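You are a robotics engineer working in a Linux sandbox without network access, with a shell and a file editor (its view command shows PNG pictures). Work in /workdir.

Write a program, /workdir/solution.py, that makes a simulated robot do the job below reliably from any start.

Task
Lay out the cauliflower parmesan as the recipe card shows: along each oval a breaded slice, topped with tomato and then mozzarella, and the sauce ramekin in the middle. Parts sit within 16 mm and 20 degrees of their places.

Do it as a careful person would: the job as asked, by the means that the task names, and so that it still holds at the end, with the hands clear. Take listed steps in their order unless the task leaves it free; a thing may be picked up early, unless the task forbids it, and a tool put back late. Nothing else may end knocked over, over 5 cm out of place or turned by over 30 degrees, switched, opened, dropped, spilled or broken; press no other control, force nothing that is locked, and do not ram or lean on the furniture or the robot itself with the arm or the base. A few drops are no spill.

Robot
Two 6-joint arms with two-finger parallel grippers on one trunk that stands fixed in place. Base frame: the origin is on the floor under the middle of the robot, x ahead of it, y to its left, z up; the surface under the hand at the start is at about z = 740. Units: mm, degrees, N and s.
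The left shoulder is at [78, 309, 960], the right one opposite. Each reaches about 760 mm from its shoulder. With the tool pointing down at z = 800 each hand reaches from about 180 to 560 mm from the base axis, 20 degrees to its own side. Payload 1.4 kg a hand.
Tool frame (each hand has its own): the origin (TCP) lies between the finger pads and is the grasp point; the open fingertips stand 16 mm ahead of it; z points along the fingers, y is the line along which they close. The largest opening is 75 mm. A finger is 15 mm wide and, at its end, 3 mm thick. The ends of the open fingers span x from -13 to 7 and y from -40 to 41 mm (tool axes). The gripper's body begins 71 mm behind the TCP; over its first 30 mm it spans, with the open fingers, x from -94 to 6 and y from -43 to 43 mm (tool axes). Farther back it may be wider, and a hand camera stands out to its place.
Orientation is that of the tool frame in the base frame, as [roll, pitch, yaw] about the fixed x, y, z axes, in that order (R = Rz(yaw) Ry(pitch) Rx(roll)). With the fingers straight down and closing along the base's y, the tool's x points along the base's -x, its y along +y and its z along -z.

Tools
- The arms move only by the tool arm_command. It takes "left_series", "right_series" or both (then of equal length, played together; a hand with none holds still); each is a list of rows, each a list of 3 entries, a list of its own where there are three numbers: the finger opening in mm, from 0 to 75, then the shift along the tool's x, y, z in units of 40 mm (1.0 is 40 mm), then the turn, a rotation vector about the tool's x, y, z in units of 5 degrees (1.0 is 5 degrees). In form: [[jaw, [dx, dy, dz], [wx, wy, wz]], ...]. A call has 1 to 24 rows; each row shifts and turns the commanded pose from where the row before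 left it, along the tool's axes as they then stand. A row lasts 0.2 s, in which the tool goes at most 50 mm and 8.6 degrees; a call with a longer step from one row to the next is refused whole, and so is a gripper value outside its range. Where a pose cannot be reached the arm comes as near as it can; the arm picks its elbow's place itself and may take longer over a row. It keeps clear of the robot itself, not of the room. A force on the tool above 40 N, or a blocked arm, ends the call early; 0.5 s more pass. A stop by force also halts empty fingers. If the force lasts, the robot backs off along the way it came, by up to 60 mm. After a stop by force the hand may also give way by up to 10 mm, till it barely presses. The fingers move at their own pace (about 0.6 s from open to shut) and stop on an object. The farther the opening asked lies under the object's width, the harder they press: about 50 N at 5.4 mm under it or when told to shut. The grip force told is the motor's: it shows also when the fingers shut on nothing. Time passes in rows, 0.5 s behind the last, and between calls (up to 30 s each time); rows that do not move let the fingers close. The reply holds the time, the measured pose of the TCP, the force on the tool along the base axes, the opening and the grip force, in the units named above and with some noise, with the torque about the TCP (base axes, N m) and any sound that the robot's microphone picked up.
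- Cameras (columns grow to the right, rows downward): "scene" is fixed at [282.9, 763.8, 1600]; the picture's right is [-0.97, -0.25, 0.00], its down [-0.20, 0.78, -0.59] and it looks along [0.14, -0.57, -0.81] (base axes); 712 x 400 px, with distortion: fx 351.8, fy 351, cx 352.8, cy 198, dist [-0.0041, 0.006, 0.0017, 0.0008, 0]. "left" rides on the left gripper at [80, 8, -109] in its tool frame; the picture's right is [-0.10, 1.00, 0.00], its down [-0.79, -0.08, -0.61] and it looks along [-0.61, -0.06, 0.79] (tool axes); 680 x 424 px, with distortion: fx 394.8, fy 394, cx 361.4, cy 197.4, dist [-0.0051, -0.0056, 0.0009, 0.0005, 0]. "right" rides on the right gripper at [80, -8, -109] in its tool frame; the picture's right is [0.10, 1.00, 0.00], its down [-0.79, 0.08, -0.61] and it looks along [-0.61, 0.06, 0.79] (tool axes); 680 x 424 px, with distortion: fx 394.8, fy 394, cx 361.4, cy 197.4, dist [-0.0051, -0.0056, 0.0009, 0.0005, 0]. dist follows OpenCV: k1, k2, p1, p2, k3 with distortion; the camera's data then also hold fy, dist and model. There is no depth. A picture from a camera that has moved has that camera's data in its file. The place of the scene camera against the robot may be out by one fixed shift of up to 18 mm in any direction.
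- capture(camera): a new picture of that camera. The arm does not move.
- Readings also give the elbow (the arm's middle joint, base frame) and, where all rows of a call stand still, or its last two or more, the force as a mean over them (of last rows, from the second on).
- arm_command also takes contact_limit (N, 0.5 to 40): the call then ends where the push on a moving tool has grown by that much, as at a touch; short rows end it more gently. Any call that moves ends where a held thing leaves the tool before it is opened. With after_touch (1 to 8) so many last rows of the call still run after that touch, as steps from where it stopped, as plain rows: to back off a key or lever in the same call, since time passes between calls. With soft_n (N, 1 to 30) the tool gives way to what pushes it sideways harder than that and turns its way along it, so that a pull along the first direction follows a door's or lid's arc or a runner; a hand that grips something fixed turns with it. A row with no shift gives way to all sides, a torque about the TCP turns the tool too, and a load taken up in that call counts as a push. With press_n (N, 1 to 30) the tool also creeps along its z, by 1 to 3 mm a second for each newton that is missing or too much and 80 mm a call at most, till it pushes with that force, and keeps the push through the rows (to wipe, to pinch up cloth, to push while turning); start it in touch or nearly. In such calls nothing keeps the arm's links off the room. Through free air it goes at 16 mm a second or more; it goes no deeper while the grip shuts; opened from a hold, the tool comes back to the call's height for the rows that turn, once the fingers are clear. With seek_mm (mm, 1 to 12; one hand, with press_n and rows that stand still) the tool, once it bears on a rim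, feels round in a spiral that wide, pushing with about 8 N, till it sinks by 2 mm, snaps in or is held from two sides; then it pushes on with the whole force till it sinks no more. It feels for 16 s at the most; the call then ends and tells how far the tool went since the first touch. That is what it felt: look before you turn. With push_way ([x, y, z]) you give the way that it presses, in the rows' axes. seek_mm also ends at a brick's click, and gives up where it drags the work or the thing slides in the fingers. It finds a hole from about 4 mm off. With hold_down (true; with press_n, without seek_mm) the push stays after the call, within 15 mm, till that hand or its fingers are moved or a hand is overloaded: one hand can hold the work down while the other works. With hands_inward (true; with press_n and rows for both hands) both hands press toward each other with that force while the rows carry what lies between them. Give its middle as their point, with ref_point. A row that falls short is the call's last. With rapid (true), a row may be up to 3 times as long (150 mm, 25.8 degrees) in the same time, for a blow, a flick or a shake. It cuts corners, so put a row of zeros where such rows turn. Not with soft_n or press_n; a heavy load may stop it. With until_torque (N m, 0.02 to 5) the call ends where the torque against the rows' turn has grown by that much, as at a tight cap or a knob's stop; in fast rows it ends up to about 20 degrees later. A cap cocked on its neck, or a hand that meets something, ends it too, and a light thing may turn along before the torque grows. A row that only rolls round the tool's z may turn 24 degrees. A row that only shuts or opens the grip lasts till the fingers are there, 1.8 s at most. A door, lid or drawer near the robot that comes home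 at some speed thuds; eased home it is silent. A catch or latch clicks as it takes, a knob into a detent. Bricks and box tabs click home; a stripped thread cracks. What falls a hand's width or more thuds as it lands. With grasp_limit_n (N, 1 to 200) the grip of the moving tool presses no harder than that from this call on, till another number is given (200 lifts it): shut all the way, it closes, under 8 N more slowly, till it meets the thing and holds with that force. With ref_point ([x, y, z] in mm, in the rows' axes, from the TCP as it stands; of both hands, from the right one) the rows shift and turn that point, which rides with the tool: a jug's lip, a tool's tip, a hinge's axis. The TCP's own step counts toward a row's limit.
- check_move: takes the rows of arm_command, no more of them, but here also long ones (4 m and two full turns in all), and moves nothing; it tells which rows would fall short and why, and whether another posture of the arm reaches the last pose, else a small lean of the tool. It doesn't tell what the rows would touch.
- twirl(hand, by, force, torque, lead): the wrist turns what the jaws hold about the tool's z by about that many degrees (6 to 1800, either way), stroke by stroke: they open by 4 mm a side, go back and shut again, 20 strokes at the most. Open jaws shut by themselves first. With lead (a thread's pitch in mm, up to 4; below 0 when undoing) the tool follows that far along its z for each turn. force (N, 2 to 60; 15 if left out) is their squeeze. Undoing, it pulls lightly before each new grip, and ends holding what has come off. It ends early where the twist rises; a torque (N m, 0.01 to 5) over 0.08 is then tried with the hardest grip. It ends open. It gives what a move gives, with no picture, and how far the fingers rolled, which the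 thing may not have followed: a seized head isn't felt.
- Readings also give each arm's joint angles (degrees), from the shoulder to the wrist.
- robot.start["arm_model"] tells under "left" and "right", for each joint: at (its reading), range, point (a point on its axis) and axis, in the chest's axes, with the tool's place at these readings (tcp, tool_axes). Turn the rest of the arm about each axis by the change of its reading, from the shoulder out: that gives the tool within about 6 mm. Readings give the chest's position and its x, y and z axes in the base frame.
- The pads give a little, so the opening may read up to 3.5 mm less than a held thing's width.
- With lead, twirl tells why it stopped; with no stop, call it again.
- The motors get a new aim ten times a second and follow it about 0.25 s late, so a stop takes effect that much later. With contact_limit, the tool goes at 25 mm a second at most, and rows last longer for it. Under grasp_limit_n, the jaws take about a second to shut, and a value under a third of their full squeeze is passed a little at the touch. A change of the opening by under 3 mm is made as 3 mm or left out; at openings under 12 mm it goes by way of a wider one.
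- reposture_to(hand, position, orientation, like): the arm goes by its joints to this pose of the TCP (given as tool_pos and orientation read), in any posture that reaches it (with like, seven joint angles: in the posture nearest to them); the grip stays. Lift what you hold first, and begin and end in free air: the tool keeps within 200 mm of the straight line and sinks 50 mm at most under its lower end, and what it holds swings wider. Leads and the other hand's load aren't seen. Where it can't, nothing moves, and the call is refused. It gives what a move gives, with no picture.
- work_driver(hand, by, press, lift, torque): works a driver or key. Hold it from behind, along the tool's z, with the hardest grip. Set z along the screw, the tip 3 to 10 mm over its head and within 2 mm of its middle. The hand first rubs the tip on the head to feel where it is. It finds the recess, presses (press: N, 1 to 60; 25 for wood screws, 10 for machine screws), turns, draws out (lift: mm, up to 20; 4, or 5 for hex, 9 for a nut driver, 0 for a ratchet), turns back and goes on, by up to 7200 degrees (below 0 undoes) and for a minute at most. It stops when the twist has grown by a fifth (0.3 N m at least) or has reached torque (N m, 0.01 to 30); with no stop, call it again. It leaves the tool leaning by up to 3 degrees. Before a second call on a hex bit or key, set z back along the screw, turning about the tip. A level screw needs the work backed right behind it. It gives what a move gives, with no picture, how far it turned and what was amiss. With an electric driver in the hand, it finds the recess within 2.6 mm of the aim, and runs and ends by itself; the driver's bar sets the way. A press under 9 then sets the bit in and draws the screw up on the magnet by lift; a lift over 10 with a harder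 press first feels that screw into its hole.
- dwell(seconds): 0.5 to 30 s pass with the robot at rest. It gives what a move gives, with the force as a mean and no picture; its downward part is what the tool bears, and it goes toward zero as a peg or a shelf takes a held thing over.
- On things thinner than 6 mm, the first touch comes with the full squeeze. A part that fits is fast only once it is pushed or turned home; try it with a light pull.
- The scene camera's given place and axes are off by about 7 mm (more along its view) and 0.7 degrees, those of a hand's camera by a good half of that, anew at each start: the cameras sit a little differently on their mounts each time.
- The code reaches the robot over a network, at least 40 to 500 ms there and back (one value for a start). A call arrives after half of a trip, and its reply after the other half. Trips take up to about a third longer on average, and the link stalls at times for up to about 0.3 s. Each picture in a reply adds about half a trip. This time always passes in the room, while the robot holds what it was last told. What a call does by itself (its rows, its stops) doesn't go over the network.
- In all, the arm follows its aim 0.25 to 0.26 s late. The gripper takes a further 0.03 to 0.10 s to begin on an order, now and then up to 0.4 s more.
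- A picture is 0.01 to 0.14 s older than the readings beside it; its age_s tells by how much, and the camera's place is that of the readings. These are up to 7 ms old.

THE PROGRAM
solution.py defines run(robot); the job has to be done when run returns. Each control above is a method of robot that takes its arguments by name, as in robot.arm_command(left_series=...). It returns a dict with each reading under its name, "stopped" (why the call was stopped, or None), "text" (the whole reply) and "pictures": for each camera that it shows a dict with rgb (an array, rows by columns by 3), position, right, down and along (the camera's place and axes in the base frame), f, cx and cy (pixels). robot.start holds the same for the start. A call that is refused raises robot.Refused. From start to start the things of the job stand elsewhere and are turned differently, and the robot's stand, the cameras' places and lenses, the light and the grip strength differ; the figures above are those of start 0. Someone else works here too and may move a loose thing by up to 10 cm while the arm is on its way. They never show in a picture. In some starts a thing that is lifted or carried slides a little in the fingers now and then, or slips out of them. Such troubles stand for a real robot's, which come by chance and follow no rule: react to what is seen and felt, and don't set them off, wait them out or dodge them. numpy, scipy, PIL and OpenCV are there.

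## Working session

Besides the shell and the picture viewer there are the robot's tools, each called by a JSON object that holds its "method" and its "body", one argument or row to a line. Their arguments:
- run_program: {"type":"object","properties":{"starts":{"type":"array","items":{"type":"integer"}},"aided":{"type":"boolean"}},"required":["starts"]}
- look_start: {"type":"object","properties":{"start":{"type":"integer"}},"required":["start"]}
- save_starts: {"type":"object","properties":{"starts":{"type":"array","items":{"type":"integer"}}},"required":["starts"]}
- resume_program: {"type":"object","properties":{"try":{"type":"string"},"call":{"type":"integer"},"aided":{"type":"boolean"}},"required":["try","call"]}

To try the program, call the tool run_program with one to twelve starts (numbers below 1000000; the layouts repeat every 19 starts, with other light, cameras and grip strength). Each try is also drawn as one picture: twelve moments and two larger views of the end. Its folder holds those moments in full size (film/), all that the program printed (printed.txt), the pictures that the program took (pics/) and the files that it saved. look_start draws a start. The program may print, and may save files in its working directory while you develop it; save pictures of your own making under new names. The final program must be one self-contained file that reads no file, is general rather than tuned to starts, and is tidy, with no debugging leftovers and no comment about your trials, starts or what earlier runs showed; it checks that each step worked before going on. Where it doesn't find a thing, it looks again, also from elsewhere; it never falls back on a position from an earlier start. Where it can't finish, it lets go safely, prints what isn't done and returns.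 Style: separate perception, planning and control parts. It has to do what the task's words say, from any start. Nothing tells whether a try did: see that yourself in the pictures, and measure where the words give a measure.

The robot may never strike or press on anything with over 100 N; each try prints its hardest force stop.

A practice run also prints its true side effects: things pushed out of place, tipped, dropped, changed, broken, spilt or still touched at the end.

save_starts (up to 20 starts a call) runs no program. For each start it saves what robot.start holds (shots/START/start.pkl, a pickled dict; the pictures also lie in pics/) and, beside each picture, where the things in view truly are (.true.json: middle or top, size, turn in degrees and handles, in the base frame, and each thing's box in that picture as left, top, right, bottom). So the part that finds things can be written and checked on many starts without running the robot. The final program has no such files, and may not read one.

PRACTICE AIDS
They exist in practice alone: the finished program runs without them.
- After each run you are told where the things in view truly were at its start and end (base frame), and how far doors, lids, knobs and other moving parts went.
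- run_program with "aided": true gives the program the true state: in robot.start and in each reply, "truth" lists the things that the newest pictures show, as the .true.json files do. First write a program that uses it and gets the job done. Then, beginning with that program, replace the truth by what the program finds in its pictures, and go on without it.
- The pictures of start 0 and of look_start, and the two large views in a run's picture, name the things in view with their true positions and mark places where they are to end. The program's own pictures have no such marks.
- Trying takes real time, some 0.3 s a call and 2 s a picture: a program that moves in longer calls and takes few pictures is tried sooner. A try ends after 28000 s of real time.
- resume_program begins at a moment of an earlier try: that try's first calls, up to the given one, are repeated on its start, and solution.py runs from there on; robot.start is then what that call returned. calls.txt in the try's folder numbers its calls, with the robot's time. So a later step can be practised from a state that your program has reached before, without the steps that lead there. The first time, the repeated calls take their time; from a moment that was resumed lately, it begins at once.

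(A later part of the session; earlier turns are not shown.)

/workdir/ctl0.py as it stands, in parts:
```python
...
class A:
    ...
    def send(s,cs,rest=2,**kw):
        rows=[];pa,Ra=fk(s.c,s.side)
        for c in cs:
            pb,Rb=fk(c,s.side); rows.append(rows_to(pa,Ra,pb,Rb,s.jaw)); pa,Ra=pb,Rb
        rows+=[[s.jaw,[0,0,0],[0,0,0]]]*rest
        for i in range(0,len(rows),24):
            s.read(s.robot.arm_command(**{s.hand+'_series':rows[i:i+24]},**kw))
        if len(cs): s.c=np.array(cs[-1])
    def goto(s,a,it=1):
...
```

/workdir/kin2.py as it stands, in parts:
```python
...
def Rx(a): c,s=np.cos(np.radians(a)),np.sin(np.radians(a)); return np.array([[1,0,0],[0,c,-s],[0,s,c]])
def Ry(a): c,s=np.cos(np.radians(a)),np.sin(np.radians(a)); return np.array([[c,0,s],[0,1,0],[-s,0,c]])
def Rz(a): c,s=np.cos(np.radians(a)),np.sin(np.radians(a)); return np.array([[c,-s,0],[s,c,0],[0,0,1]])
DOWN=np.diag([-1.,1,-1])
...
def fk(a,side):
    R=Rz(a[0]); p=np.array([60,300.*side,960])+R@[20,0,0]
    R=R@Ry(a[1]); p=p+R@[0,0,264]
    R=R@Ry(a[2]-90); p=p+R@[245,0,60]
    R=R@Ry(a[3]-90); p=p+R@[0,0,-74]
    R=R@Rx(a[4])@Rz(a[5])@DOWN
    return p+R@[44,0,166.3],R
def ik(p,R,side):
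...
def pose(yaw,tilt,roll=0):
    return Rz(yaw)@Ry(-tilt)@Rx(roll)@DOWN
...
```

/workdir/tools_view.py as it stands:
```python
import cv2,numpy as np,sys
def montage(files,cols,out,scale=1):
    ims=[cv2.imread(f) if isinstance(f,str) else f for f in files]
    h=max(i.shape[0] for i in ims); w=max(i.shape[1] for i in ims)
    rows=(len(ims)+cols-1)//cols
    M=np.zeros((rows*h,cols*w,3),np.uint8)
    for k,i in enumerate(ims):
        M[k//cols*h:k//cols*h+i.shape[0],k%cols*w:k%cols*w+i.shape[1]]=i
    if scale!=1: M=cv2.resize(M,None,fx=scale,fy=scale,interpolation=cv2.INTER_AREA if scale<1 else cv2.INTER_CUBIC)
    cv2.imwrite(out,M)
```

View /workdir/tmp/m1.png

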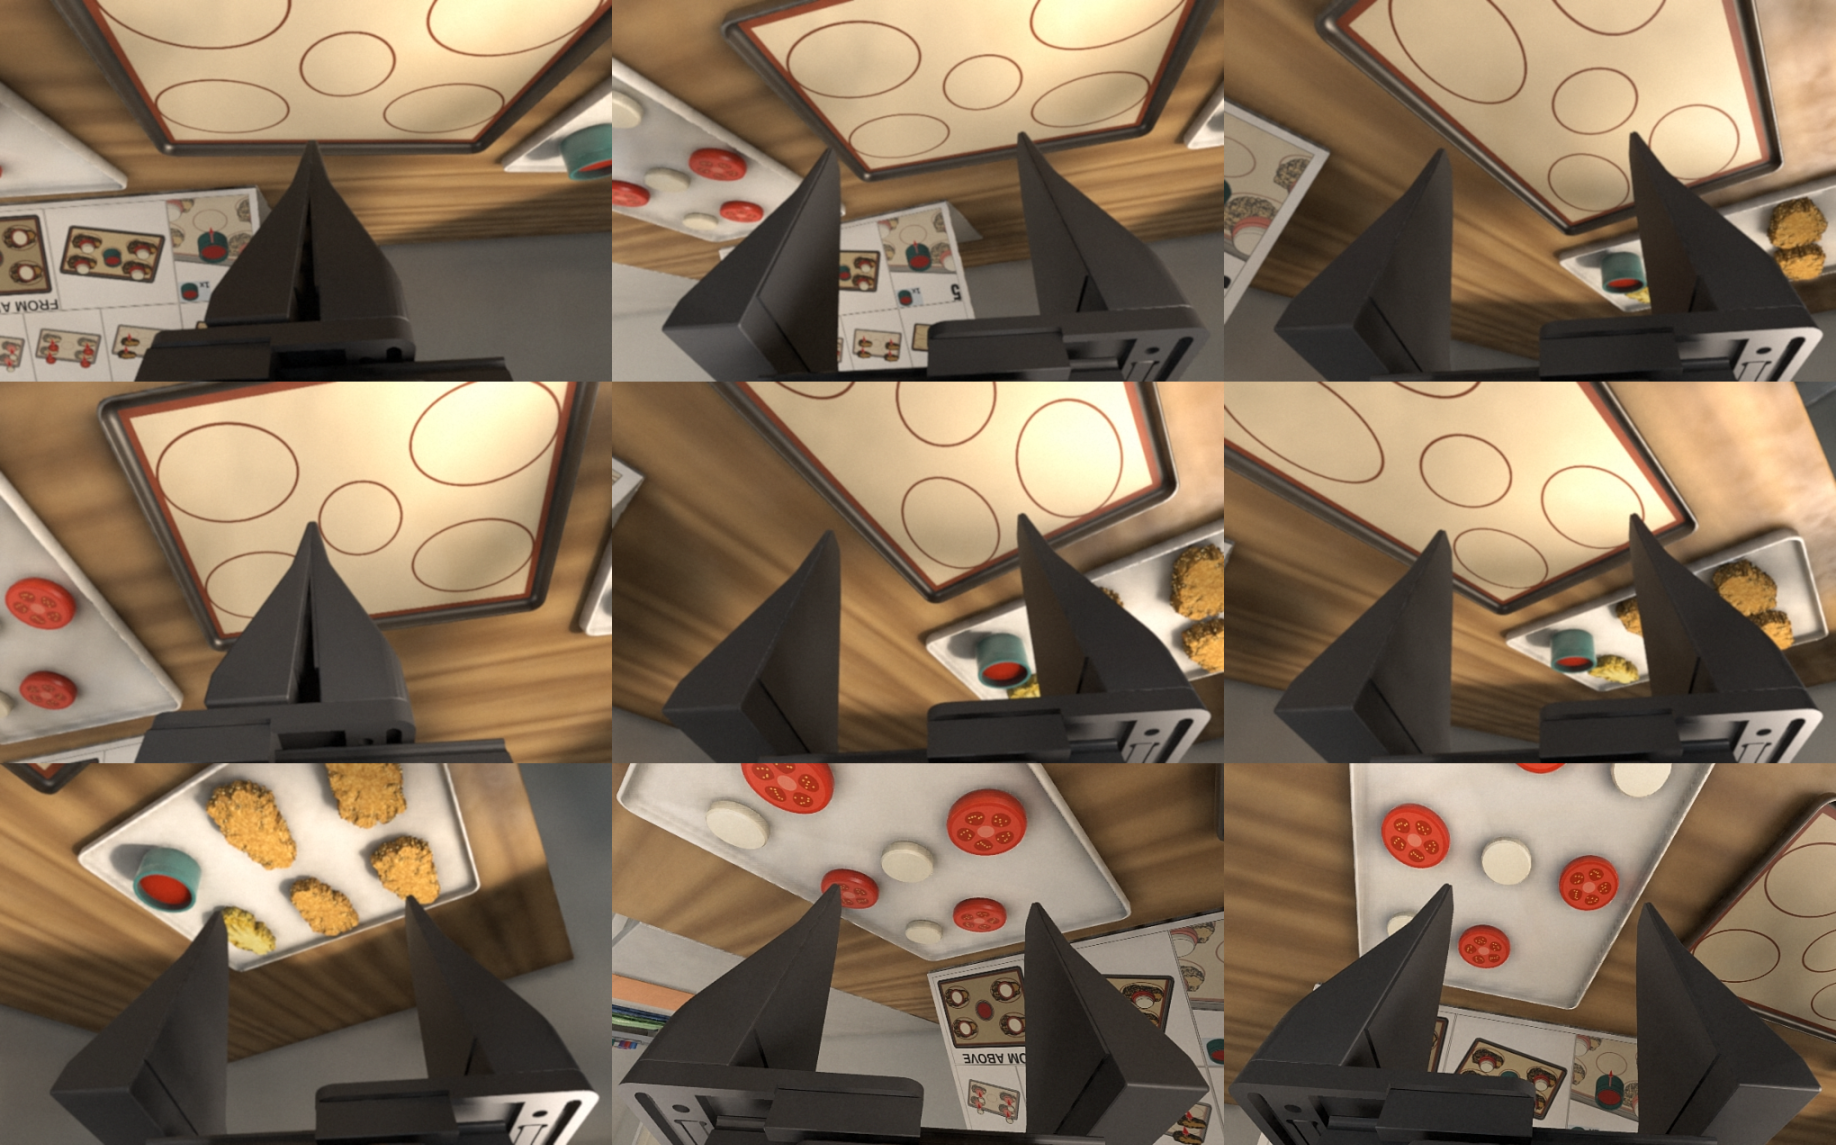

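```bash
cd /workdir; cat > cam.py <<'E'
import numpy as np, cv2
from kin2 import *
class Cam:
    def __init__(s,pic):
        s.p=np.array(pic['position'],float); U,_,V=np.linalg.svd(np.c_[pic['right'],pic['down'],pic['along']]); s.R=U@V
        s.f=np.array([pic['f'],pic.get('fy',pic['f'])]); s.c=np.array([pic['cx'],pic['cy']]); s.d=np.array(pic['dist']); s.rgb=pic['rgb']
    def proj(s,X,p=None,R=None):
        Y=(X-(s.p if p is None else p))@(s.R if R is None else R); z=np.maximum(Y[...,2],1); x=Y[...,0]/z;y=Y[...,1]/z; r2=np.minimum(x*x+y*y,3)
        k1,k2,p1,p2,k3=s.d; g=1+r2*(k1+r2*(k2+r2*k3))
        return np.stack([x*g+2*p1*x*y+p2*(r2+2*x*x),y*g+p1*(r2+2*y*y)+2*p2*x*y],-1)*s.f+s.c
    def rect(s,c,yaw,z,half=(180,140),res=0.5,p=None,R=None,img=None):
        u,v=np.meshgrid(np.arange(-half[0],half[0],res),-np.arange(-half[1],half[1],res))
        X=np.stack([u,v,0*u],-1)@Rz(yaw).T+[c[0],c[1],z]
        uv=s.proj(X,p,R).astype(np.float32)
        return cv2.remap(s.rgb if img is None else img,uv[...,0],uv[...,1],cv2.INTER_LINEAR)
E
python3 -c "
from cam import *
from tools_view import *
import json
ims=[]
for st in (8,11):
  d=pickle.load(open(f'shots/{st}/start.pkl','rb')); t=json.load(open(f'shots/{st}/pics/000_scene.true.json'))['things'][0]
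  ims.append(Cam(d['pictures']['scene']).rect(t['centre'],t['yaw'],744))
L=pickle.load(open('runs/006_start3/log.pkl','rb'))
for i in (0,1,3,4):
  t=L[i]['truth'][0]; ims.append(Cam(L[i]['pic']).rect(t['centre'],t['yaw'],744))
ims=[np.ascontiguousarray(i[...,::-1]) for i in ims]
for i in ims:
  cv2.rectangle(i,(360-304,280-224),(360+304,280+224),(0,255,0)); cv2.drawMarker(i,(360,280),(0,255,0))
montage(ims,3,'tmp/m1.png',0.8)
"
```

```text
(no output)
```

View /workdir/tmp/m1.png

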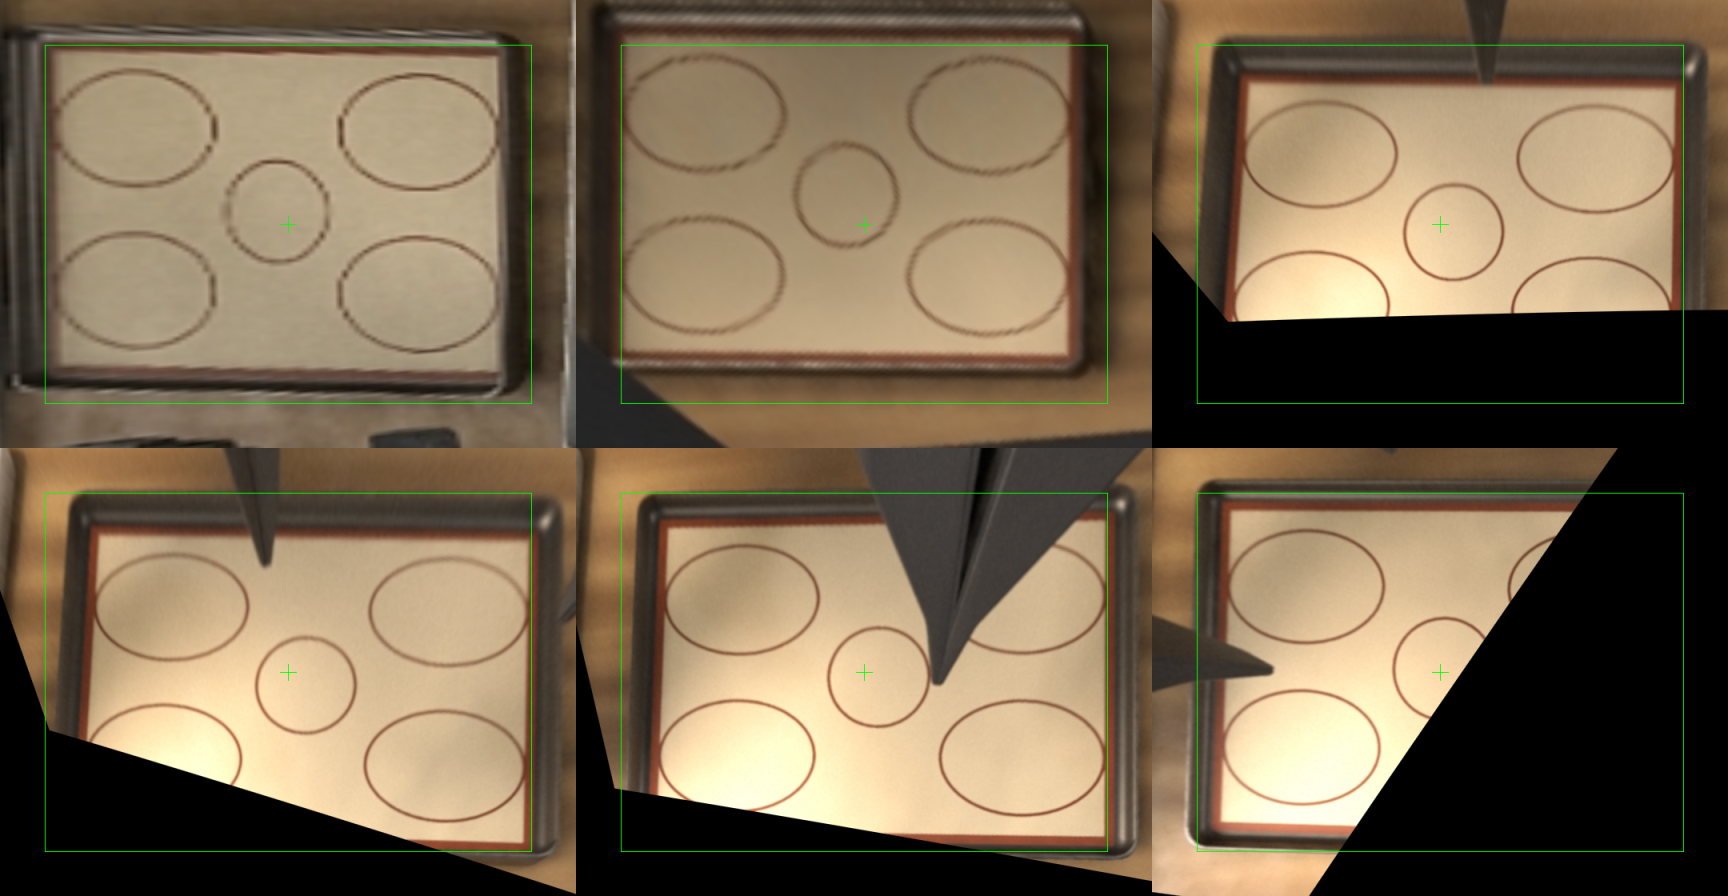

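```bash
cd /workdir; cat > pnp.py <<'E'
from cam import *
from scipy.optimize import least_squares
from scipy.ndimage import map_coordinates
def model(sh=(88,50,49.5,36,32),n=60):
    t=np.arange(n)*2*np.pi/n; P=[];T=[]
    for cx,cy,a,b in [(sx*sh[0],sy*sh[1],sh[2],sh[3]) for sx in(1,-1) for sy in (1,-1)]+[(0,0,sh[4],sh[4])]:
        P.append(np.c_[cx+a*np.cos(t),cy+b*np.sin(t),0*t]); T.append(np.c_[-a*np.sin(t),b*np.cos(t),0*t])
    P=np.vstack(P);T=np.vstack(T); return P,T/np.linalg.norm(T,axis=1)[:,None]
def ridge_img(rgb):
    g=np.log(cv2.GaussianBlur(rgb[...,1].astype(np.float32),(0,0),0.8)+8)
    return g
def rv(v): return Rot.from_rotvec(np.radians(v)).as_matrix()
def fit(cam,c,yaw,sh=(88,50,49.5,36,32),z=744):
    g=ridge_img(cam.rgb)
    bh=cv2.morphologyEx(g,cv2.MORPH_BLACKHAT,cv2.getStructuringElement(cv2.MORPH_ELLIPSE,(9,9)))
    bh=np.clip(bh-0.05,0,0.3)*(cv2.morphologyEx(cam.rgb[...,0],cv2.MORPH_CLOSE,np.ones((9,9)))>110)
    P,T=model(sh); best=(-1,)
    for dy in range(-8,9,2):
        r=cam.rect(c,yaw+dy,z,(190,150),2,img=cv2.GaussianBlur(bh,(0,0),1.5)); r=cv2.GaussianBlur(r,(0,0),1)
        tm=np.zeros((100,144),np.float32); tm[np.round(50-P[:,1]/2).astype(int),np.round(72+P[:,0]/2).astype(int)]=1
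        m=cv2.matchTemplate(r,tm,cv2.TM_CCORR); _,v,_,l=cv2.minMaxLoc(m)
        if v>best[0]: best=(v,dy,(l[0]+72)*2-190,150-(l[1]+50)*2)
    _,dy,dx,dv=best
    off=Rz(yaw+dy)@[dx,dv,0]; C=np.array([c[0],c[1],z])
    p=Rz(-dy)@(cam.p-C-off)+C; R=Rz(-dy)@cam.R
    X=P@Rz(yaw).T+C; TX=T@Rz(yaw).T
    for rng,sc in ((18,4),(12,3),(8,2),(5,1),(3,.5),(3,.4)):
        u=cam.proj(X,p,R); t=cam.proj(X+TX,p,R)-u; t/=np.linalg.norm(t,axis=1)[:,None]; n=np.c_[-t[:,1],t[:,0]]
        s=np.arange(-rng-4,rng+4.01,.5); S=u[:,None]+s[None,:,None]*n[:,None]
        pr=map_coordinates(g,[S[...,1],S[...,0]],order=1,cval=np.nan)
        pr=(pr[:,:-2]+pr[:,1:-1]+pr[:,2:])/3; s=s[1:-1]
        resp=np.minimum(pr[:,:-14],pr[:,14:])-pr[:,7:-7]; resp2=(pr[:,:-14]+pr[:,14:])/2-pr[:,7:-7]; s=s[7:-7]
        resp=np.nan_to_num(resp,nan=-1); k=np.clip(resp.argmax(1),1,len(s)-2); i=np.arange(len(k))
        w=np.clip(resp-0.5*resp[i,k][:,None],0,None)*(abs(np.arange(len(s))-k[:,None])<=6); d=(w*s).sum(1)/(w.sum(1)+1e-9)
        ok=(resp[i,k]>0.12); obs=u+d[:,None]*n
        def res(x): return ((cam.proj(X[ok],p+x[:3],rv(x[3:])@R)-obs[ok])*n[ok]).sum(1)
        x=least_squares(res,np.zeros(6),loss='cauchy',f_scale=sc).x; e=res(x); p=p+x[:3]; R=rv(x[3:])@R
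    good=abs(e)<1; idx=np.where(ok)[0][good]
    return dict(p=p,R=R,n=len(idx),rms=np.sqrt(np.mean(e[good]**2)),idx=idx,obs=obs[idx],nrm=n[idx])
if __name__=='__main__':
    np.set_printoptions(precision=1,suppress=True,linewidth=190,formatter={'float':lambda x:'%6.1f'%x})
    out={}
    for st in (1,3,9):
        L=pickle.load(open(f'runs/006_start{st}/log.pkl','rb')); t=L[0]['truth'][0]; out[st]=[]
        for k,l in enumerate(L):
            if 22<=k<44: continue
            cam=Cam(l['pic'])
            try: f=fit(cam,t['centre'],t['yaw'])
            except Exception as e: continue
            if f['n']<90: continue
            f['k']=k; out[st].append(f)
            Ra=Rz(-l['a'][0])
            if st==3: print(l['hand'][0],l['a'],f['n'],'%.2f'%f['rms'],Ra@(f['p']-cam.p),Ra@np.degrees(Rot.from_matrix(f['R']@cam.R.T).as_rotvec()))
    pickle.dump(out,open('tmp/pnp.pkl','wb'))
E
time python3 pnp.py
```

```text
l [ -41.6   21.2  111.4   27.0   19.1   40.6] 137 0.31 [   0.6   -0.9   -4.6] [   1.7   -1.0    2.1]
l [ -42.0   10.7  117.2   31.0    9.4   23.5] 187 0.50 [  -2.4   -1.8   -4.5] [   1.9   -1.1    2.2]
l [ -37.3   47.9   61.2   72.0   11.8   92.9] 145 0.40 [  -4.6   -7.6   -4.6] [   2.1   -1.6    1.0]
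l [ -32.8   44.0   69.0   71.6   -2.1   22.5] 156 0.49 [  -4.7   -7.0   -7.0] [   3.3   -1.1    1.1]
l [ -22.3   44.1   65.9   70.1    1.2   77.4] 98 0.41 [  -1.9   -6.6   -4.2] [   1.9   -0.4    1.4]
l [ -34.3   25.2   99.4   54.1   11.7   83.8] 145 0.43 [  -5.5   -2.9   -7.7] [   2.2   -1.5    1.4]
l [ -25.2   51.0   50.9   83.1   -2.8   28.6] 136 0.29 [  -0.9   -5.4   -6.5] [   2.9   -1.1    1.2]
l [ -53.3   15.8  105.0   56.5   24.2   83.6] 207 0.51 [  -1.7   -4.0   -8.1] [   2.5   -1.2    1.5]
l [ -35.7    8.8  109.7   52.8    6.1   37.3] 223 0.55 [  -3.7   -5.4   -6.9] [   2.7   -1.2    1.6]
l [ -44.3   43.5   72.6   62.5   21.6   84.1] 171 0.41 [  -3.7   -4.0   -6.4] [   2.4   -1.6    1.3]
l [  -0.8   35.1   70.9   74.9  -24.1  -91.2] 209 0.50 [   0.3   -1.7    5.2] [   2.2   -0.6    1.5]
l [ -22.4   40.0   69.4   71.9    0.8  -25.7] 153 0.39 [  -7.4   -3.3   -0.3] [   2.5   -2.1    1.7]
l [ -19.3   20.5   91.4   63.1   -7.9  -57.6] 155 0.46 [  -5.0   -4.7    3.6] [   2.5   -1.6    1.7]
l [ -29.2   26.5   87.3   67.1    0.1   64.6] 180 0.46 [  -7.1   -4.6   -8.1] [   2.6   -1.7    1.4]
l [ -17.5   30.2   95.0   50.2  -22.5  -78.0] 116 0.40 [   4.8   -3.0    7.9] [   2.9    0.4    1.0]
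l [ -33.2   33.6   85.6   62.1   -2.6   75.1] 143 0.41 [  -5.8   -7.5   -9.3] [   3.1   -1.4    1.5]
l [ -27.2   41.0   68.9   76.2   -0.7    9.6] 154 0.44 [  -9.5   -5.4   -7.2] [   2.6   -2.8    1.2]
l [ -33.9   28.4   81.4   67.7    7.0   67.5] 165 0.39 [  -7.8   -4.3   -8.3] [   2.4   -1.6    1.4]
l [ -28.9   37.7   82.0   48.9   -1.5   -6.2] 113 0.40 [  -0.4   -0.7   -1.5] [   1.7   -0.7    1.4]
l [ -28.3   58.4   45.9   82.6    3.1  -25.1] 125 0.42 [  -5.2   -7.2   -1.2] [   3.0   -2.6    1.1]
l [ -26.3   38.2   76.3   62.8   -4.4  -55.4] 122 0.43 [  -4.4   -7.3    4.0] [   3.2   -1.7    1.6]
l [ -32.7   50.1   62.4   73.5   -0.3    3.7] 138 0.39 [  -8.8   -4.2   -7.6] [   2.9   -3.1    1.5]
r [  35.9   22.5   89.3   50.1   11.4   30.0] 204 0.53 [  -1.5    0.8    0.4] [  -0.5    2.7   -1.5]
r [  43.2   45.0   57.7   75.4    3.3   55.1] 132 0.41 [   1.8   -1.9   -1.4] [  -0.2    2.6   -1.3]
r [  52.6   17.0  109.2   30.3  -16.4  -32.6] 218 0.52 [   1.7   -7.3   -2.7] [   0.1    2.9   -1.2]
r [  33.6   32.5   81.3   59.6   14.5   63.8] 145 0.43 [  -1.2    0.4    0.1] [  -0.5    2.4   -1.0]
r [  41.6   52.3   58.8   52.1    9.8   28.7] 137 0.61 [  -0.7   -2.7    1.6] [  -0.5    3.1   -1.3]
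r [  55.2   57.6   38.8   77.4   -6.9  -49.8] 180 0.49 [   4.2   -9.1   -5.8] [  -0.3    2.7   -1.3]
r [  45.0   51.1   49.8   76.3   -3.8  -48.7] 161 0.47 [   4.6   -6.5   -6.0] [  -0.7    2.9   -1.6]
r [  48.8   47.2   57.5   73.0   -4.3  -53.3] 175 0.47 [   1.1   -7.1   -7.5] [  -0.2    2.4   -1.1]
real	0m4.876s
user	0m4.756s
sys	0m0.288s
```

```bash
cd /workdir; cat > ana1.py <<'E'
from pnp import *
np.set_printoptions(precision=2,suppress=True,linewidth=190)
out=pickle.load(open('tmp/pnp.pkl','rb'))
D={st:pickle.load(open(f'runs/006_start{st}/log.pkl','rb')) for st in out}
# shape
sh=np.array([88,50,49.5,36,32.])
items=[(st,f,Cam(D[st][f['k']]['pic'])) for st in out for f in out[st] if f['n']>150]
def resid(st,f,cam,sh,x):
    t=D[st][0]['truth'][0]; X=model(sh)[0][f['idx']]@Rz(t['yaw']).T+[*t['centre'][:2],744]
    return ((cam.proj(X,f['p']+x[:3],rv(x[3:])@f['R'])-f['obs'])*f['nrm']).sum(1)
def tot(y):
    sh=np.r_[88,y]; r=[]
    for st,f,cam in items:
        r0=resid(st,f,cam,sh,np.zeros(6)); J=np.array([(resid(st,f,cam,sh,e*.01)-r0)/.01 for e in np.eye(6)]).T
        r.append(r0-J@np.linalg.lstsq(J,r0,rcond=None)[0])
    return np.concatenate(r)
s=least_squares(tot,sh[1:],diff_step=1e-3); print(s.x,np.sqrt(np.mean(s.fun**2)))
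sh=np.r_[88,s.x]
out={}
for st in D:
    L=D[st]; t=L[0]['truth'][0]; out[st]=[]
    for k,l in enumerate(L):
        if 22<=k<44: continue
        try: f=fit(Cam(l['pic']),t['centre'],t['yaw'],sh)
        except Exception: continue
        if f['n']<100: continue
        f['k']=k; out[st].append(f)
    print(st,len(out[st]),np.mean([f['rms'] for f in out[st]]))
pickle.dump(out,open('tmp/pnp.pkl','wb'))
E
python3 ana1.py
cat > ana2.py <<'E'
from pnp import *
np.set_printoptions(precision=2,suppress=True,linewidth=190)
out=pickle.load(open('tmp/pnp.pkl','rb'))
D={st:pickle.load(open(f'runs/006_start{st}/log.pkl','rb')) for st in out}
def grav(a):
    # rough gravity moments about the joints
    R=Rz(a[0]); o=[];ax=[];p=R@[20,0,0]; 
    o.append(np.zeros(3));ax.append([0,0,1]);o.append(p);ax.append(R[:,1]); R=R@Ry(a[1]); p1=p+R@[0,0,264]; m=[((p+p1)/2,1.2,1)]; p=p1
    o.append(p);ax.append(R[:,1]); R=R@Ry(a[2]-90); p1=p+R@[245,0,60]; m.append(((p+p1)/2,0.9,2)); p=p1
    o.append(p);ax.append(R[:,1]); R=R@Ry(a[3]-90); p1=p+R@[0,0,-74]; m.append((p1,0.5,3)); p=p1
    o.append(p);ax.append(R[:,0]); R=R@Rx(a[4]); o.append(p);ax.append(R[:,2]); R=R@Rz(a[5])@DOWN; m.append((p+R@[0,0,70],0.9,5))
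    return np.array([sum(np.dot(np.cross(c-o[j],[0,0,-w*9.81e-3]),ax[j]) for c,w,l in m if l>=j) for j in range(6)])
for st in out:
  for hand,side in (('left',1),('right',-1)):
    F=[f for f in out[st] if D[st][f['k']]['hand']==hand]; L=[D[st][f['k']] for f in F]
    if len(F)<6: continue
    cams=[Cam(l['pic']) for l in L]; A=[]
    for l,c in zip(L,cams):
        p,R=fk(l['a'],side); A.append((R.T@(c.p-p),Rot.from_matrix(R.T@c.R)))
    mp=np.mean([a[0] for a in A],0); mR=Rot.concatenate([a[1] for a in A]).mean().as_matrix()
    aa=[ik(c.p-c.R@mR.T@mp,c.R@mR.T,side) for c in cams]; G=[grav(a) for a in aa]
    t=L[0]['truth'][0]; C=np.array([*t['centre'][:2],744])
    def res(x,mode,pr=True):
        r=[]
        for f,l,a,g in zip(F,L,aa,G):
            q=a+x[:6]
            if mode>=1: q=q+x[17:23]*g
            if mode>=2: q=q+x[23:29]*np.sign(l['c']-l['a'])
            p,R=fk(q,side); pc=p+R@(mp+x[6:9]); Rc=R@rv(x[9:12])@mR
            pt=Rz(x[15])@(f['p']-C)*(1+x[16]/100)+C+x[12:15]; Rt=Rz(x[15])@f['R']
            w=np.degrees(Rot.from_matrix(Rt@Rc.T).as_rotvec())
            aim=pt+Rt[:,2]*250
            r.append(np.r_[aim-(pc+Rc[:,2]*250),w*3])
        r=np.array(r)
        if not pr: return r
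        return np.r_[r.ravel(),x[:6]/3,x[6:9]/4,x[9:12]/.5,x[12:14]/.3,x[14]/1,x[15]/.3,x[16]/2,x[17:23]/1,x[23:29]/1]
    print(st,hand,len(F),mp)
    for mode in (0,1,2):
        x=least_squares(res,np.zeros(29),args=(mode,),loss='soft_l1').x; r=res(x,mode,False)
        print('  rms',np.sqrt((r**2).mean(0))/[1,1,1,3,3,3],'off',x[:6],'mnt',x[6:12],'sc',x[16].round(2),x[14].round(1))
        if mode==2: print('      flex',x[17:23],'back',x[23:29])
E
python3 ana2.py
```

```text
[49.99 49.05 35.1  31.11] 0.10562382310455651
1 30 0.10310567501310715
3 30 0.10543975078846612
9 30 0.11728180908999025
1 left 22 [  79.99    8.06 -109.33]
  rms [1.07 1.06 0.66 0.17 0.18 0.12] off [ 0.18  0.42 -0.4   0.86  0.47  0.07] mnt [ 1.07  2.33 -2.06 -0.27  0.05 -0.07] sc 0.73 0.4
  rms [0.68 0.94 0.63 0.15 0.16 0.12] off [ 0.19  0.62 -0.37  1.19  0.45  0.11] mnt [ 1.53  2.4  -0.74 -0.28  0.05 -0.07] sc 0.84 -0.1
  rms [0.33 0.4  0.49 0.11 0.07 0.04] off [ 0.17  0.48 -0.76  1.25  0.51  0.18] mnt [ 1.97  2.52 -0.43 -0.25 -0.01 -0.07] sc 0.67 0.2
      flex [ 0.    0.01 -0.02  0.61 -0.45  0.  ] back [-0.22 -0.08  0.03 -0.09 -0.15 -0.11]
1 right 8 [  80.45   -8.02 -109.44]
  rms [1.28 0.84 0.57 0.14 0.11 0.15] off [ 0.71  0.38  0.65 -1.5  -1.05  4.51] mnt [-0.87  3.19 -7.31 -0.22  0.22 -0.16] sc -0.12 -0.3
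  rms [1.27 0.51 0.49 0.11 0.11 0.16] off [ 0.72 -0.44 -0.18 -1.22 -1.09  4.41] mnt [-0.32  3.29 -5.26 -0.24  0.23 -0.16] sc 0.09 -0.2
  rms [0.51 0.64 0.19 0.08 0.1  0.13] off [ 0.8  -0.46  0.18 -1.07 -1.13  4.19] mnt [ 0.17  3.2  -5.35 -0.19  0.18 -0.16] sc -0.13 -0.1
      flex [-0.    0.09  0.    0.4   0.23  0.  ] back [-0.15 -0.02  0.06 -0.07 -0.06  0.01]
3 left 22 [  80.37    8.08 -109.43]
  rms [0.83 1.02 0.69 0.21 0.17 0.14] off [-0.76 -0.5   1.25 -1.55  1.92  1.81] mnt [ 0.74  3.55  0.03 -0.54 -0.18 -0.14] sc 0.29 -0.2
  rms [0.81 0.98 0.57 0.2  0.14 0.14] off [-0.77 -1.08  0.85 -1.22  1.92  1.85] mnt [ 0.93  3.54  1.71 -0.55 -0.2  -0.14] sc 0.27 -0.0
  rms [0.49 0.49 0.47 0.11 0.08 0.07] off [-0.75 -1.02  1.02 -1.14  1.94  1.76] mnt [ 1.35  3.77  1.54 -0.53 -0.25 -0.14] sc 0.2 0.1
      flex [-0.    0.07 -0.05  0.56  0.11 -0.  ] back [-0.16 -0.06 -0.01 -0.1  -0.12 -0.03]
3 right 8 [  80.02   -8.02 -109.26]
  rms [1.02 0.86 1.26 0.2  0.18 0.17] off [-1.1   1.08 -0.2   1.56  0.38 -0.26] mnt [-5.9   1.35 -0.86  0.52  0.29 -0.03] sc 0.86 -0.1
  rms [0.98 0.62 0.93 0.24 0.12 0.17] off [-1.14  1.93 -1.27  1.87  0.43 -0.21] mnt [-6.05  1.64  1.35  0.56  0.23 -0.04] sc 0.29 -0.1
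  rms [0.89 0.45 0.64 0.18 0.07 0.12] off [-1.12  1.22 -0.89  2.18  0.25 -0.24] mnt [-4.98  1.8   1.49  0.39  0.22 -0.04] sc 0.72 -0.2
      flex [ 0.    0.01 -0.05  0.56 -0.48 -0.  ] back [-0.02 -0.03  0.13 -0.03 -0.1  -0.11]
9 left 22 [  80.45    7.41 -109.39]
  rms [0.85 0.77 0.75 0.17 0.2  0.13] off [ 0.01 -0.81  1.76 -2.39 -0.7  -2.05] mnt [-1.29  0.22  0.21 -0.12 -0.36  0.04] sc -0.43 0.1
  rms [0.68 0.8  0.58 0.19 0.16 0.13] off [ 0.03 -1.63  1.14 -2.02 -0.74 -2.04] mnt [-1.01  0.11  2.2  -0.17 -0.43  0.04] sc -0.39 0.2
  rms [0.43 0.43 0.45 0.15 0.13 0.07] off [ 0.05 -1.65  0.91 -2.05 -0.72 -2.07] mnt [-0.79  0.16  1.64 -0.16 -0.51  0.04] sc -0.43 0.3
      flex [-0.    0.09  0.14  0.29  0.75 -0.  ] back [-0.14 -0.09 -0.05 -0.1  -0.14 -0.08]
9 right 8 [  79.9    -7.77 -108.82]
  rms [0.93 1.51 1.66 0.12 0.19 0.11] off [-0.26  0.96 -0.32  2.24 -2.73  0.57] mnt [-4.88 -2.67 -0.49 -0.07  0.23  0.07] sc 1.86 -0.0
  rms [0.51 1.05 0.94 0.22 0.16 0.11] off [-0.22  2.93 -1.25  1.99 -2.74  0.48] mnt [-7.5  -2.22  1.65 -0.06  0.17  0.06] sc 0.16 -0.1
  rms [0.36 0.96 0.42 0.2  0.14 0.12] off [-0.16  2.6  -1.62  2.22 -2.91  0.38] mnt [-6.04 -2.45  1.29 -0.21 -0.01  0.07] sc 0.06 -0.1
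      flex [-0.   -0.07  0.08  0.23 -0.28 -0.  ] back [-0.22 -0.15  0.02 -0.03 -0.19 -0.22]
```

```bash
cd /workdir; cat > solution.py <<E
$(cat kin2.py ctl0.py)
def run(robot):
    log=[]
    arms={h:A(robot,h) for h in ('left','right')}
    L,Rr=arms['left'],arms['right']
    def cap(h,tag):
        r=robot.capture(camera=h); log.append(dict(tag=tag,hand=h,pic=r['pictures'][h],aL=L.a.copy(),aR=Rr.a.copy(),wL=L.r['left_grip_width'],wR=Rr.r['right_grip_width']))
    L.goto(ik(np.array([360,230,900.]),pose(0,0),1))
    Rr.goto(ik(np.array([360,-20,1010.]),pose(85,35),-1))
    cap('right','side')
    L.goto(ik(np.array([360,230,900.]),pose(-90,0),1)); cap('right','front')
    L.goto(ik(np.array([360,230,900.]),pose(90,0),1)); cap('right','back')
    L.goto(ik(np.array([360,230,900.]),pose(-45,0),1)); cap('right','diag')
    L.goto(ik(np.array([360,230,900.]),pose(0,0),1))
    Rr.goto(ik(np.array([360,-20,930.]),pose(85,40),-1)); cap('right','side2')
    Rr.goto(ik(np.array([300,-170,880.]),pose(0,0),-1))
    L.goto(ik(np.array([330,150,850.]),pose(0,-5),1))
    for w in (75,60,45,30,15,0):
        L.jaw=Rr.jaw=w; L.send([],4); Rr.send([],4); cap('left','w'); cap('right','w')
    pickle.dump(log,open('log.pkl','wb'))
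E
python3 -c "
from kin2 import *
print(ik(np.array([360,-20,1010.]),pose(85,35),-1),ik(np.array([360,-20,930.]),pose(85,40),-1))"
```

```text
[36.84026171 14.4492515  84.11181822 56.40269881 25.29751899 42.45467922] [ 35.19504588  13.28453398 105.68903982  32.58875948  29.40596787
  42.19703027]
```

{"method": "run_program", "body": {
  "starts": [1],
  "aided": true
}}

```text
start 1: the program ran to its end; ended at 54 s after 41 calls; force stops 0; side effects: none; picture: runs/007_start1/film.png
truly, at the start (base frame, mm): lined baking sheet middle [330.0, 150.0, 747.0], turned -6.0 degrees; breaded cauliflower slice middle [288.0, 478.0, 753.0], turned -86.0 degrees; tomato slice middle [247.0, -163.0, 749.0], turned -88.0 degrees; vegan mozzarella slice middle [245.0, -90.0, 749.0], turned -88.0 degrees; breaded cauliflower slice middle [288.0, 360.0, 753.0], turned 87.0 degrees; tomato slice middle [345.0, -87.0, 749.0], turned -38.0 degrees; vegan mozzarella slice middle [250.0, -236.0, 749.0], turned -88.0 degrees; breaded cauliflower slice middle [388.0, 477.0, 753.0], turned 94.0 degrees; tomato slice middle [350.0, -233.0, 749.0], turned 12.0 degrees; vegan mozzarella slice middle [347.0, -160.0, 749.0], turned -88.0 degrees; breaded cauliflower slice middle [387.0, 359.0, 753.0], turned -93.0 degrees; tomato slice middle [447.0, -157.0, 749.0], turned 62.0 degrees; vegan mozzarella slice middle [449.0, -230.0, 749.0], turned -88.0 degrees; sauce ramekin middle [493.0, 358.0, 762.0], turned -90.0 degrees; topping tray middle [347.0, -160.0, 747.0], turned -88.0 degrees; cauliflower tray middle [393.0, 418.0, 747.0], turned -90.0 degrees
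truly, at the end (base frame, mm): lined baking sheet middle [330.0, 150.0, 747.0], turned -6.0 degrees; breaded cauliflower slice middle [288.0, 478.0, 753.0], turned -86.0 degrees; tomato slice middle [247.0, -163.0, 749.0], turned -88.0 degrees; vegan mozzarella slice middle [245.0, -90.0, 749.0], turned -88.0 degrees; breaded cauliflower slice middle [288.0, 360.0, 753.0], turned 87.0 degrees; tomato slice middle [345.0, -87.0, 749.0], turned -38.0 degrees; vegan mozzarella slice middle [250.0, -236.0, 749.0], turned -88.0 degrees; breaded cauliflower slice middle [388.0, 477.0, 753.0], turned 94.0 degrees; tomato slice middle [350.0, -233.0, 749.0], turned 12.0 degrees; vegan mozzarella slice middle [347.0, -160.0, 749.0], turned -88.0 degrees; breaded cauliflower slice middle [387.0, 359.0, 753.0], turned -93.0 degrees; tomato slice middle [447.0, -157.0, 749.0], turned 62.0 degrees; vegan mozzarella slice middle [449.0, -230.0, 749.0], turned -88.0 degrees; sauce ramekin middle [493.0, 358.0, 762.0], turned -90.0 degrees; topping tray middle [347.0, -160.0, 747.0], turned -88.0 degrees; cauliflower tray middle [393.0, 418.0, 747.0], turned -90.0 degrees
```

```bash
cd /workdir; python3 -c "
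from cam import *
from tools_view import *
import glob
L=pickle.load(open(sorted(glob.glob('runs/*_start1/log.pkl'))[-1],'rb'))
print([(l['wL'],l['wR']) for l in L[5:]])
ims=[cv2.LUT(L[i]['pic']['rgb'][...,::-1].copy(),(255*(np.arange(256)/255)**.6).astype(np.uint8)) for i in (0,1,2,3,4,5)]
montage(ims,3,'tmp/m1.png')
"
```

```text
[(75.0, 75.0), (75.0, 75.0), (60.0, 60.0), (60.0, 60.0), (45.0, 45.0), (45.0, 45.0), (30.0, 30.0), (30.0, 30.0), (15.0, 15.0), (15.0, 15.0), (0.0, 0.0), (0.0, 0.0)]
```

View /workdir/tmp/m1.png

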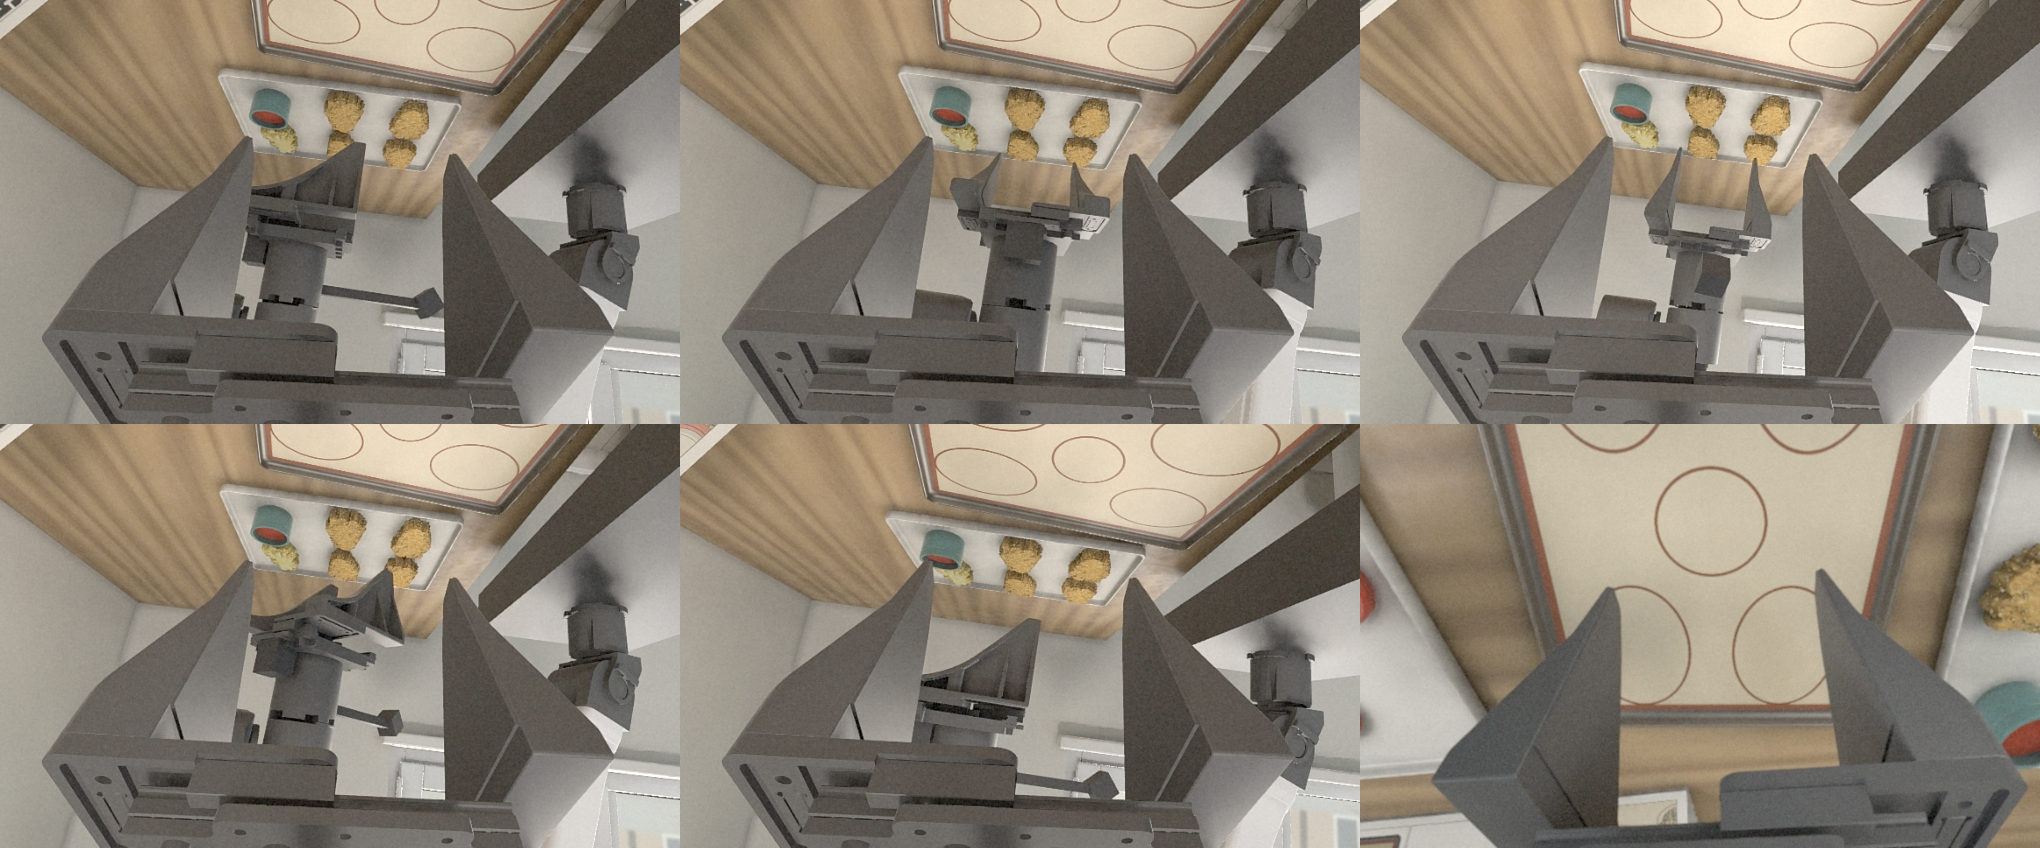

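```bash
cd /workdir; python3 -c "
from cam import *
from tools_view import *
import glob
L=pickle.load(open(sorted(glob.glob('runs/*_start1/log.pkl'))[-1],'rb'))
ims=[]
def grid(im,a0,b0,s):
    for k in range(-200,200,20):
        cv2.line(im,(int((k-a0)*s),0),(int((k-a0)*s),2000),(0,200,0) if k else (0,0,255),1); cv2.line(im,(0,int((k-b0)*s)),(2000,int((k-b0)*s)),(0,200,0) if k else (0,0,255),1)
s=3
for i,ax,off in ((0,0,-40),(4,0,-40),(2,1,0)):
    l=L[i]; c=Cam(l['pic']); p,R=fk(l['aL'],1)
    a,b=np.meshgrid(np.arange(-120,110,1/s),np.arange(-170,40,1/s))
    X=np.stack([a,0*a+off,b] if ax==0 else [0*a+off,a,b],-1)@R.T+p
    uv=c.proj(X).astype(np.float32); im=cv2.remap(c.rgb[...,::-1].copy(),uv[...,0],uv[...,1],cv2.INTER_CUBIC)
    im=cv2.LUT(im,(255*(np.arange(256)/255)**.55).astype(np.uint8)); g=im.copy(); grid(g,-120,-170,s); ims.append(cv2.addWeighted(im,.7,g,.3,0))
montage(ims,3,'tmp/m1.png')
"
```

```text
(no output)
```

View /workdir/tmp/m1.png

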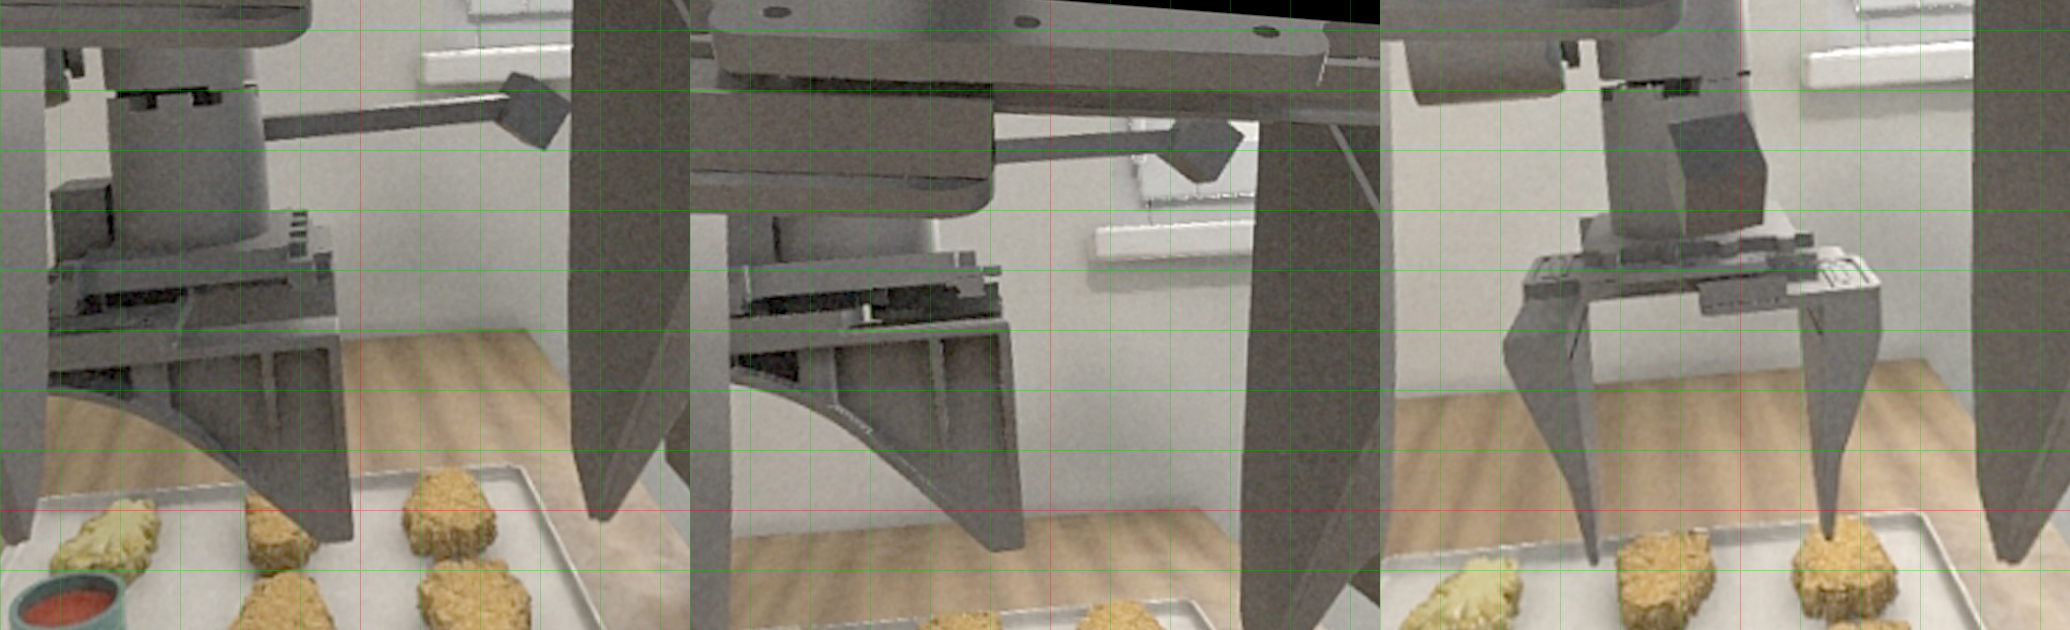

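```bash
cd /workdir; python3 -c "
from cam import *
from tools_view import *
import json
ims=[]
for st in range(19):
  d=pickle.load(open(f'shots/{st}/start.pkl','rb')); T=json.load(open(f'shots/{st}/pics/000_right.true.json'))['things']
  c=np.mean([t['centre'] for t in T if 'tomato' in t['name']],0)
  if st in (5,14): continue
  r=Cam(d['pictures']['right']).rect(c+[-12,0,0],-90,755,(125,160),1.0)
  l=np.log(cv2.GaussianBlur(r.astype(np.float32),(0,0),1)+6); y=(l[...,0]+l[...,1])/2-l[...,2]
  y0=np.median(y[60:260,40:210]); g=np.clip(128+(y-y0)*800,0,255).astype(np.uint8)
  ims.append(np.hstack([r[...,::-1],cv2.cvtColor(g,cv2.COLOR_GRAY2BGR)]))
montage(ims[:16],4,'tmp/m1.png')
"
```

```text
(no output)
```

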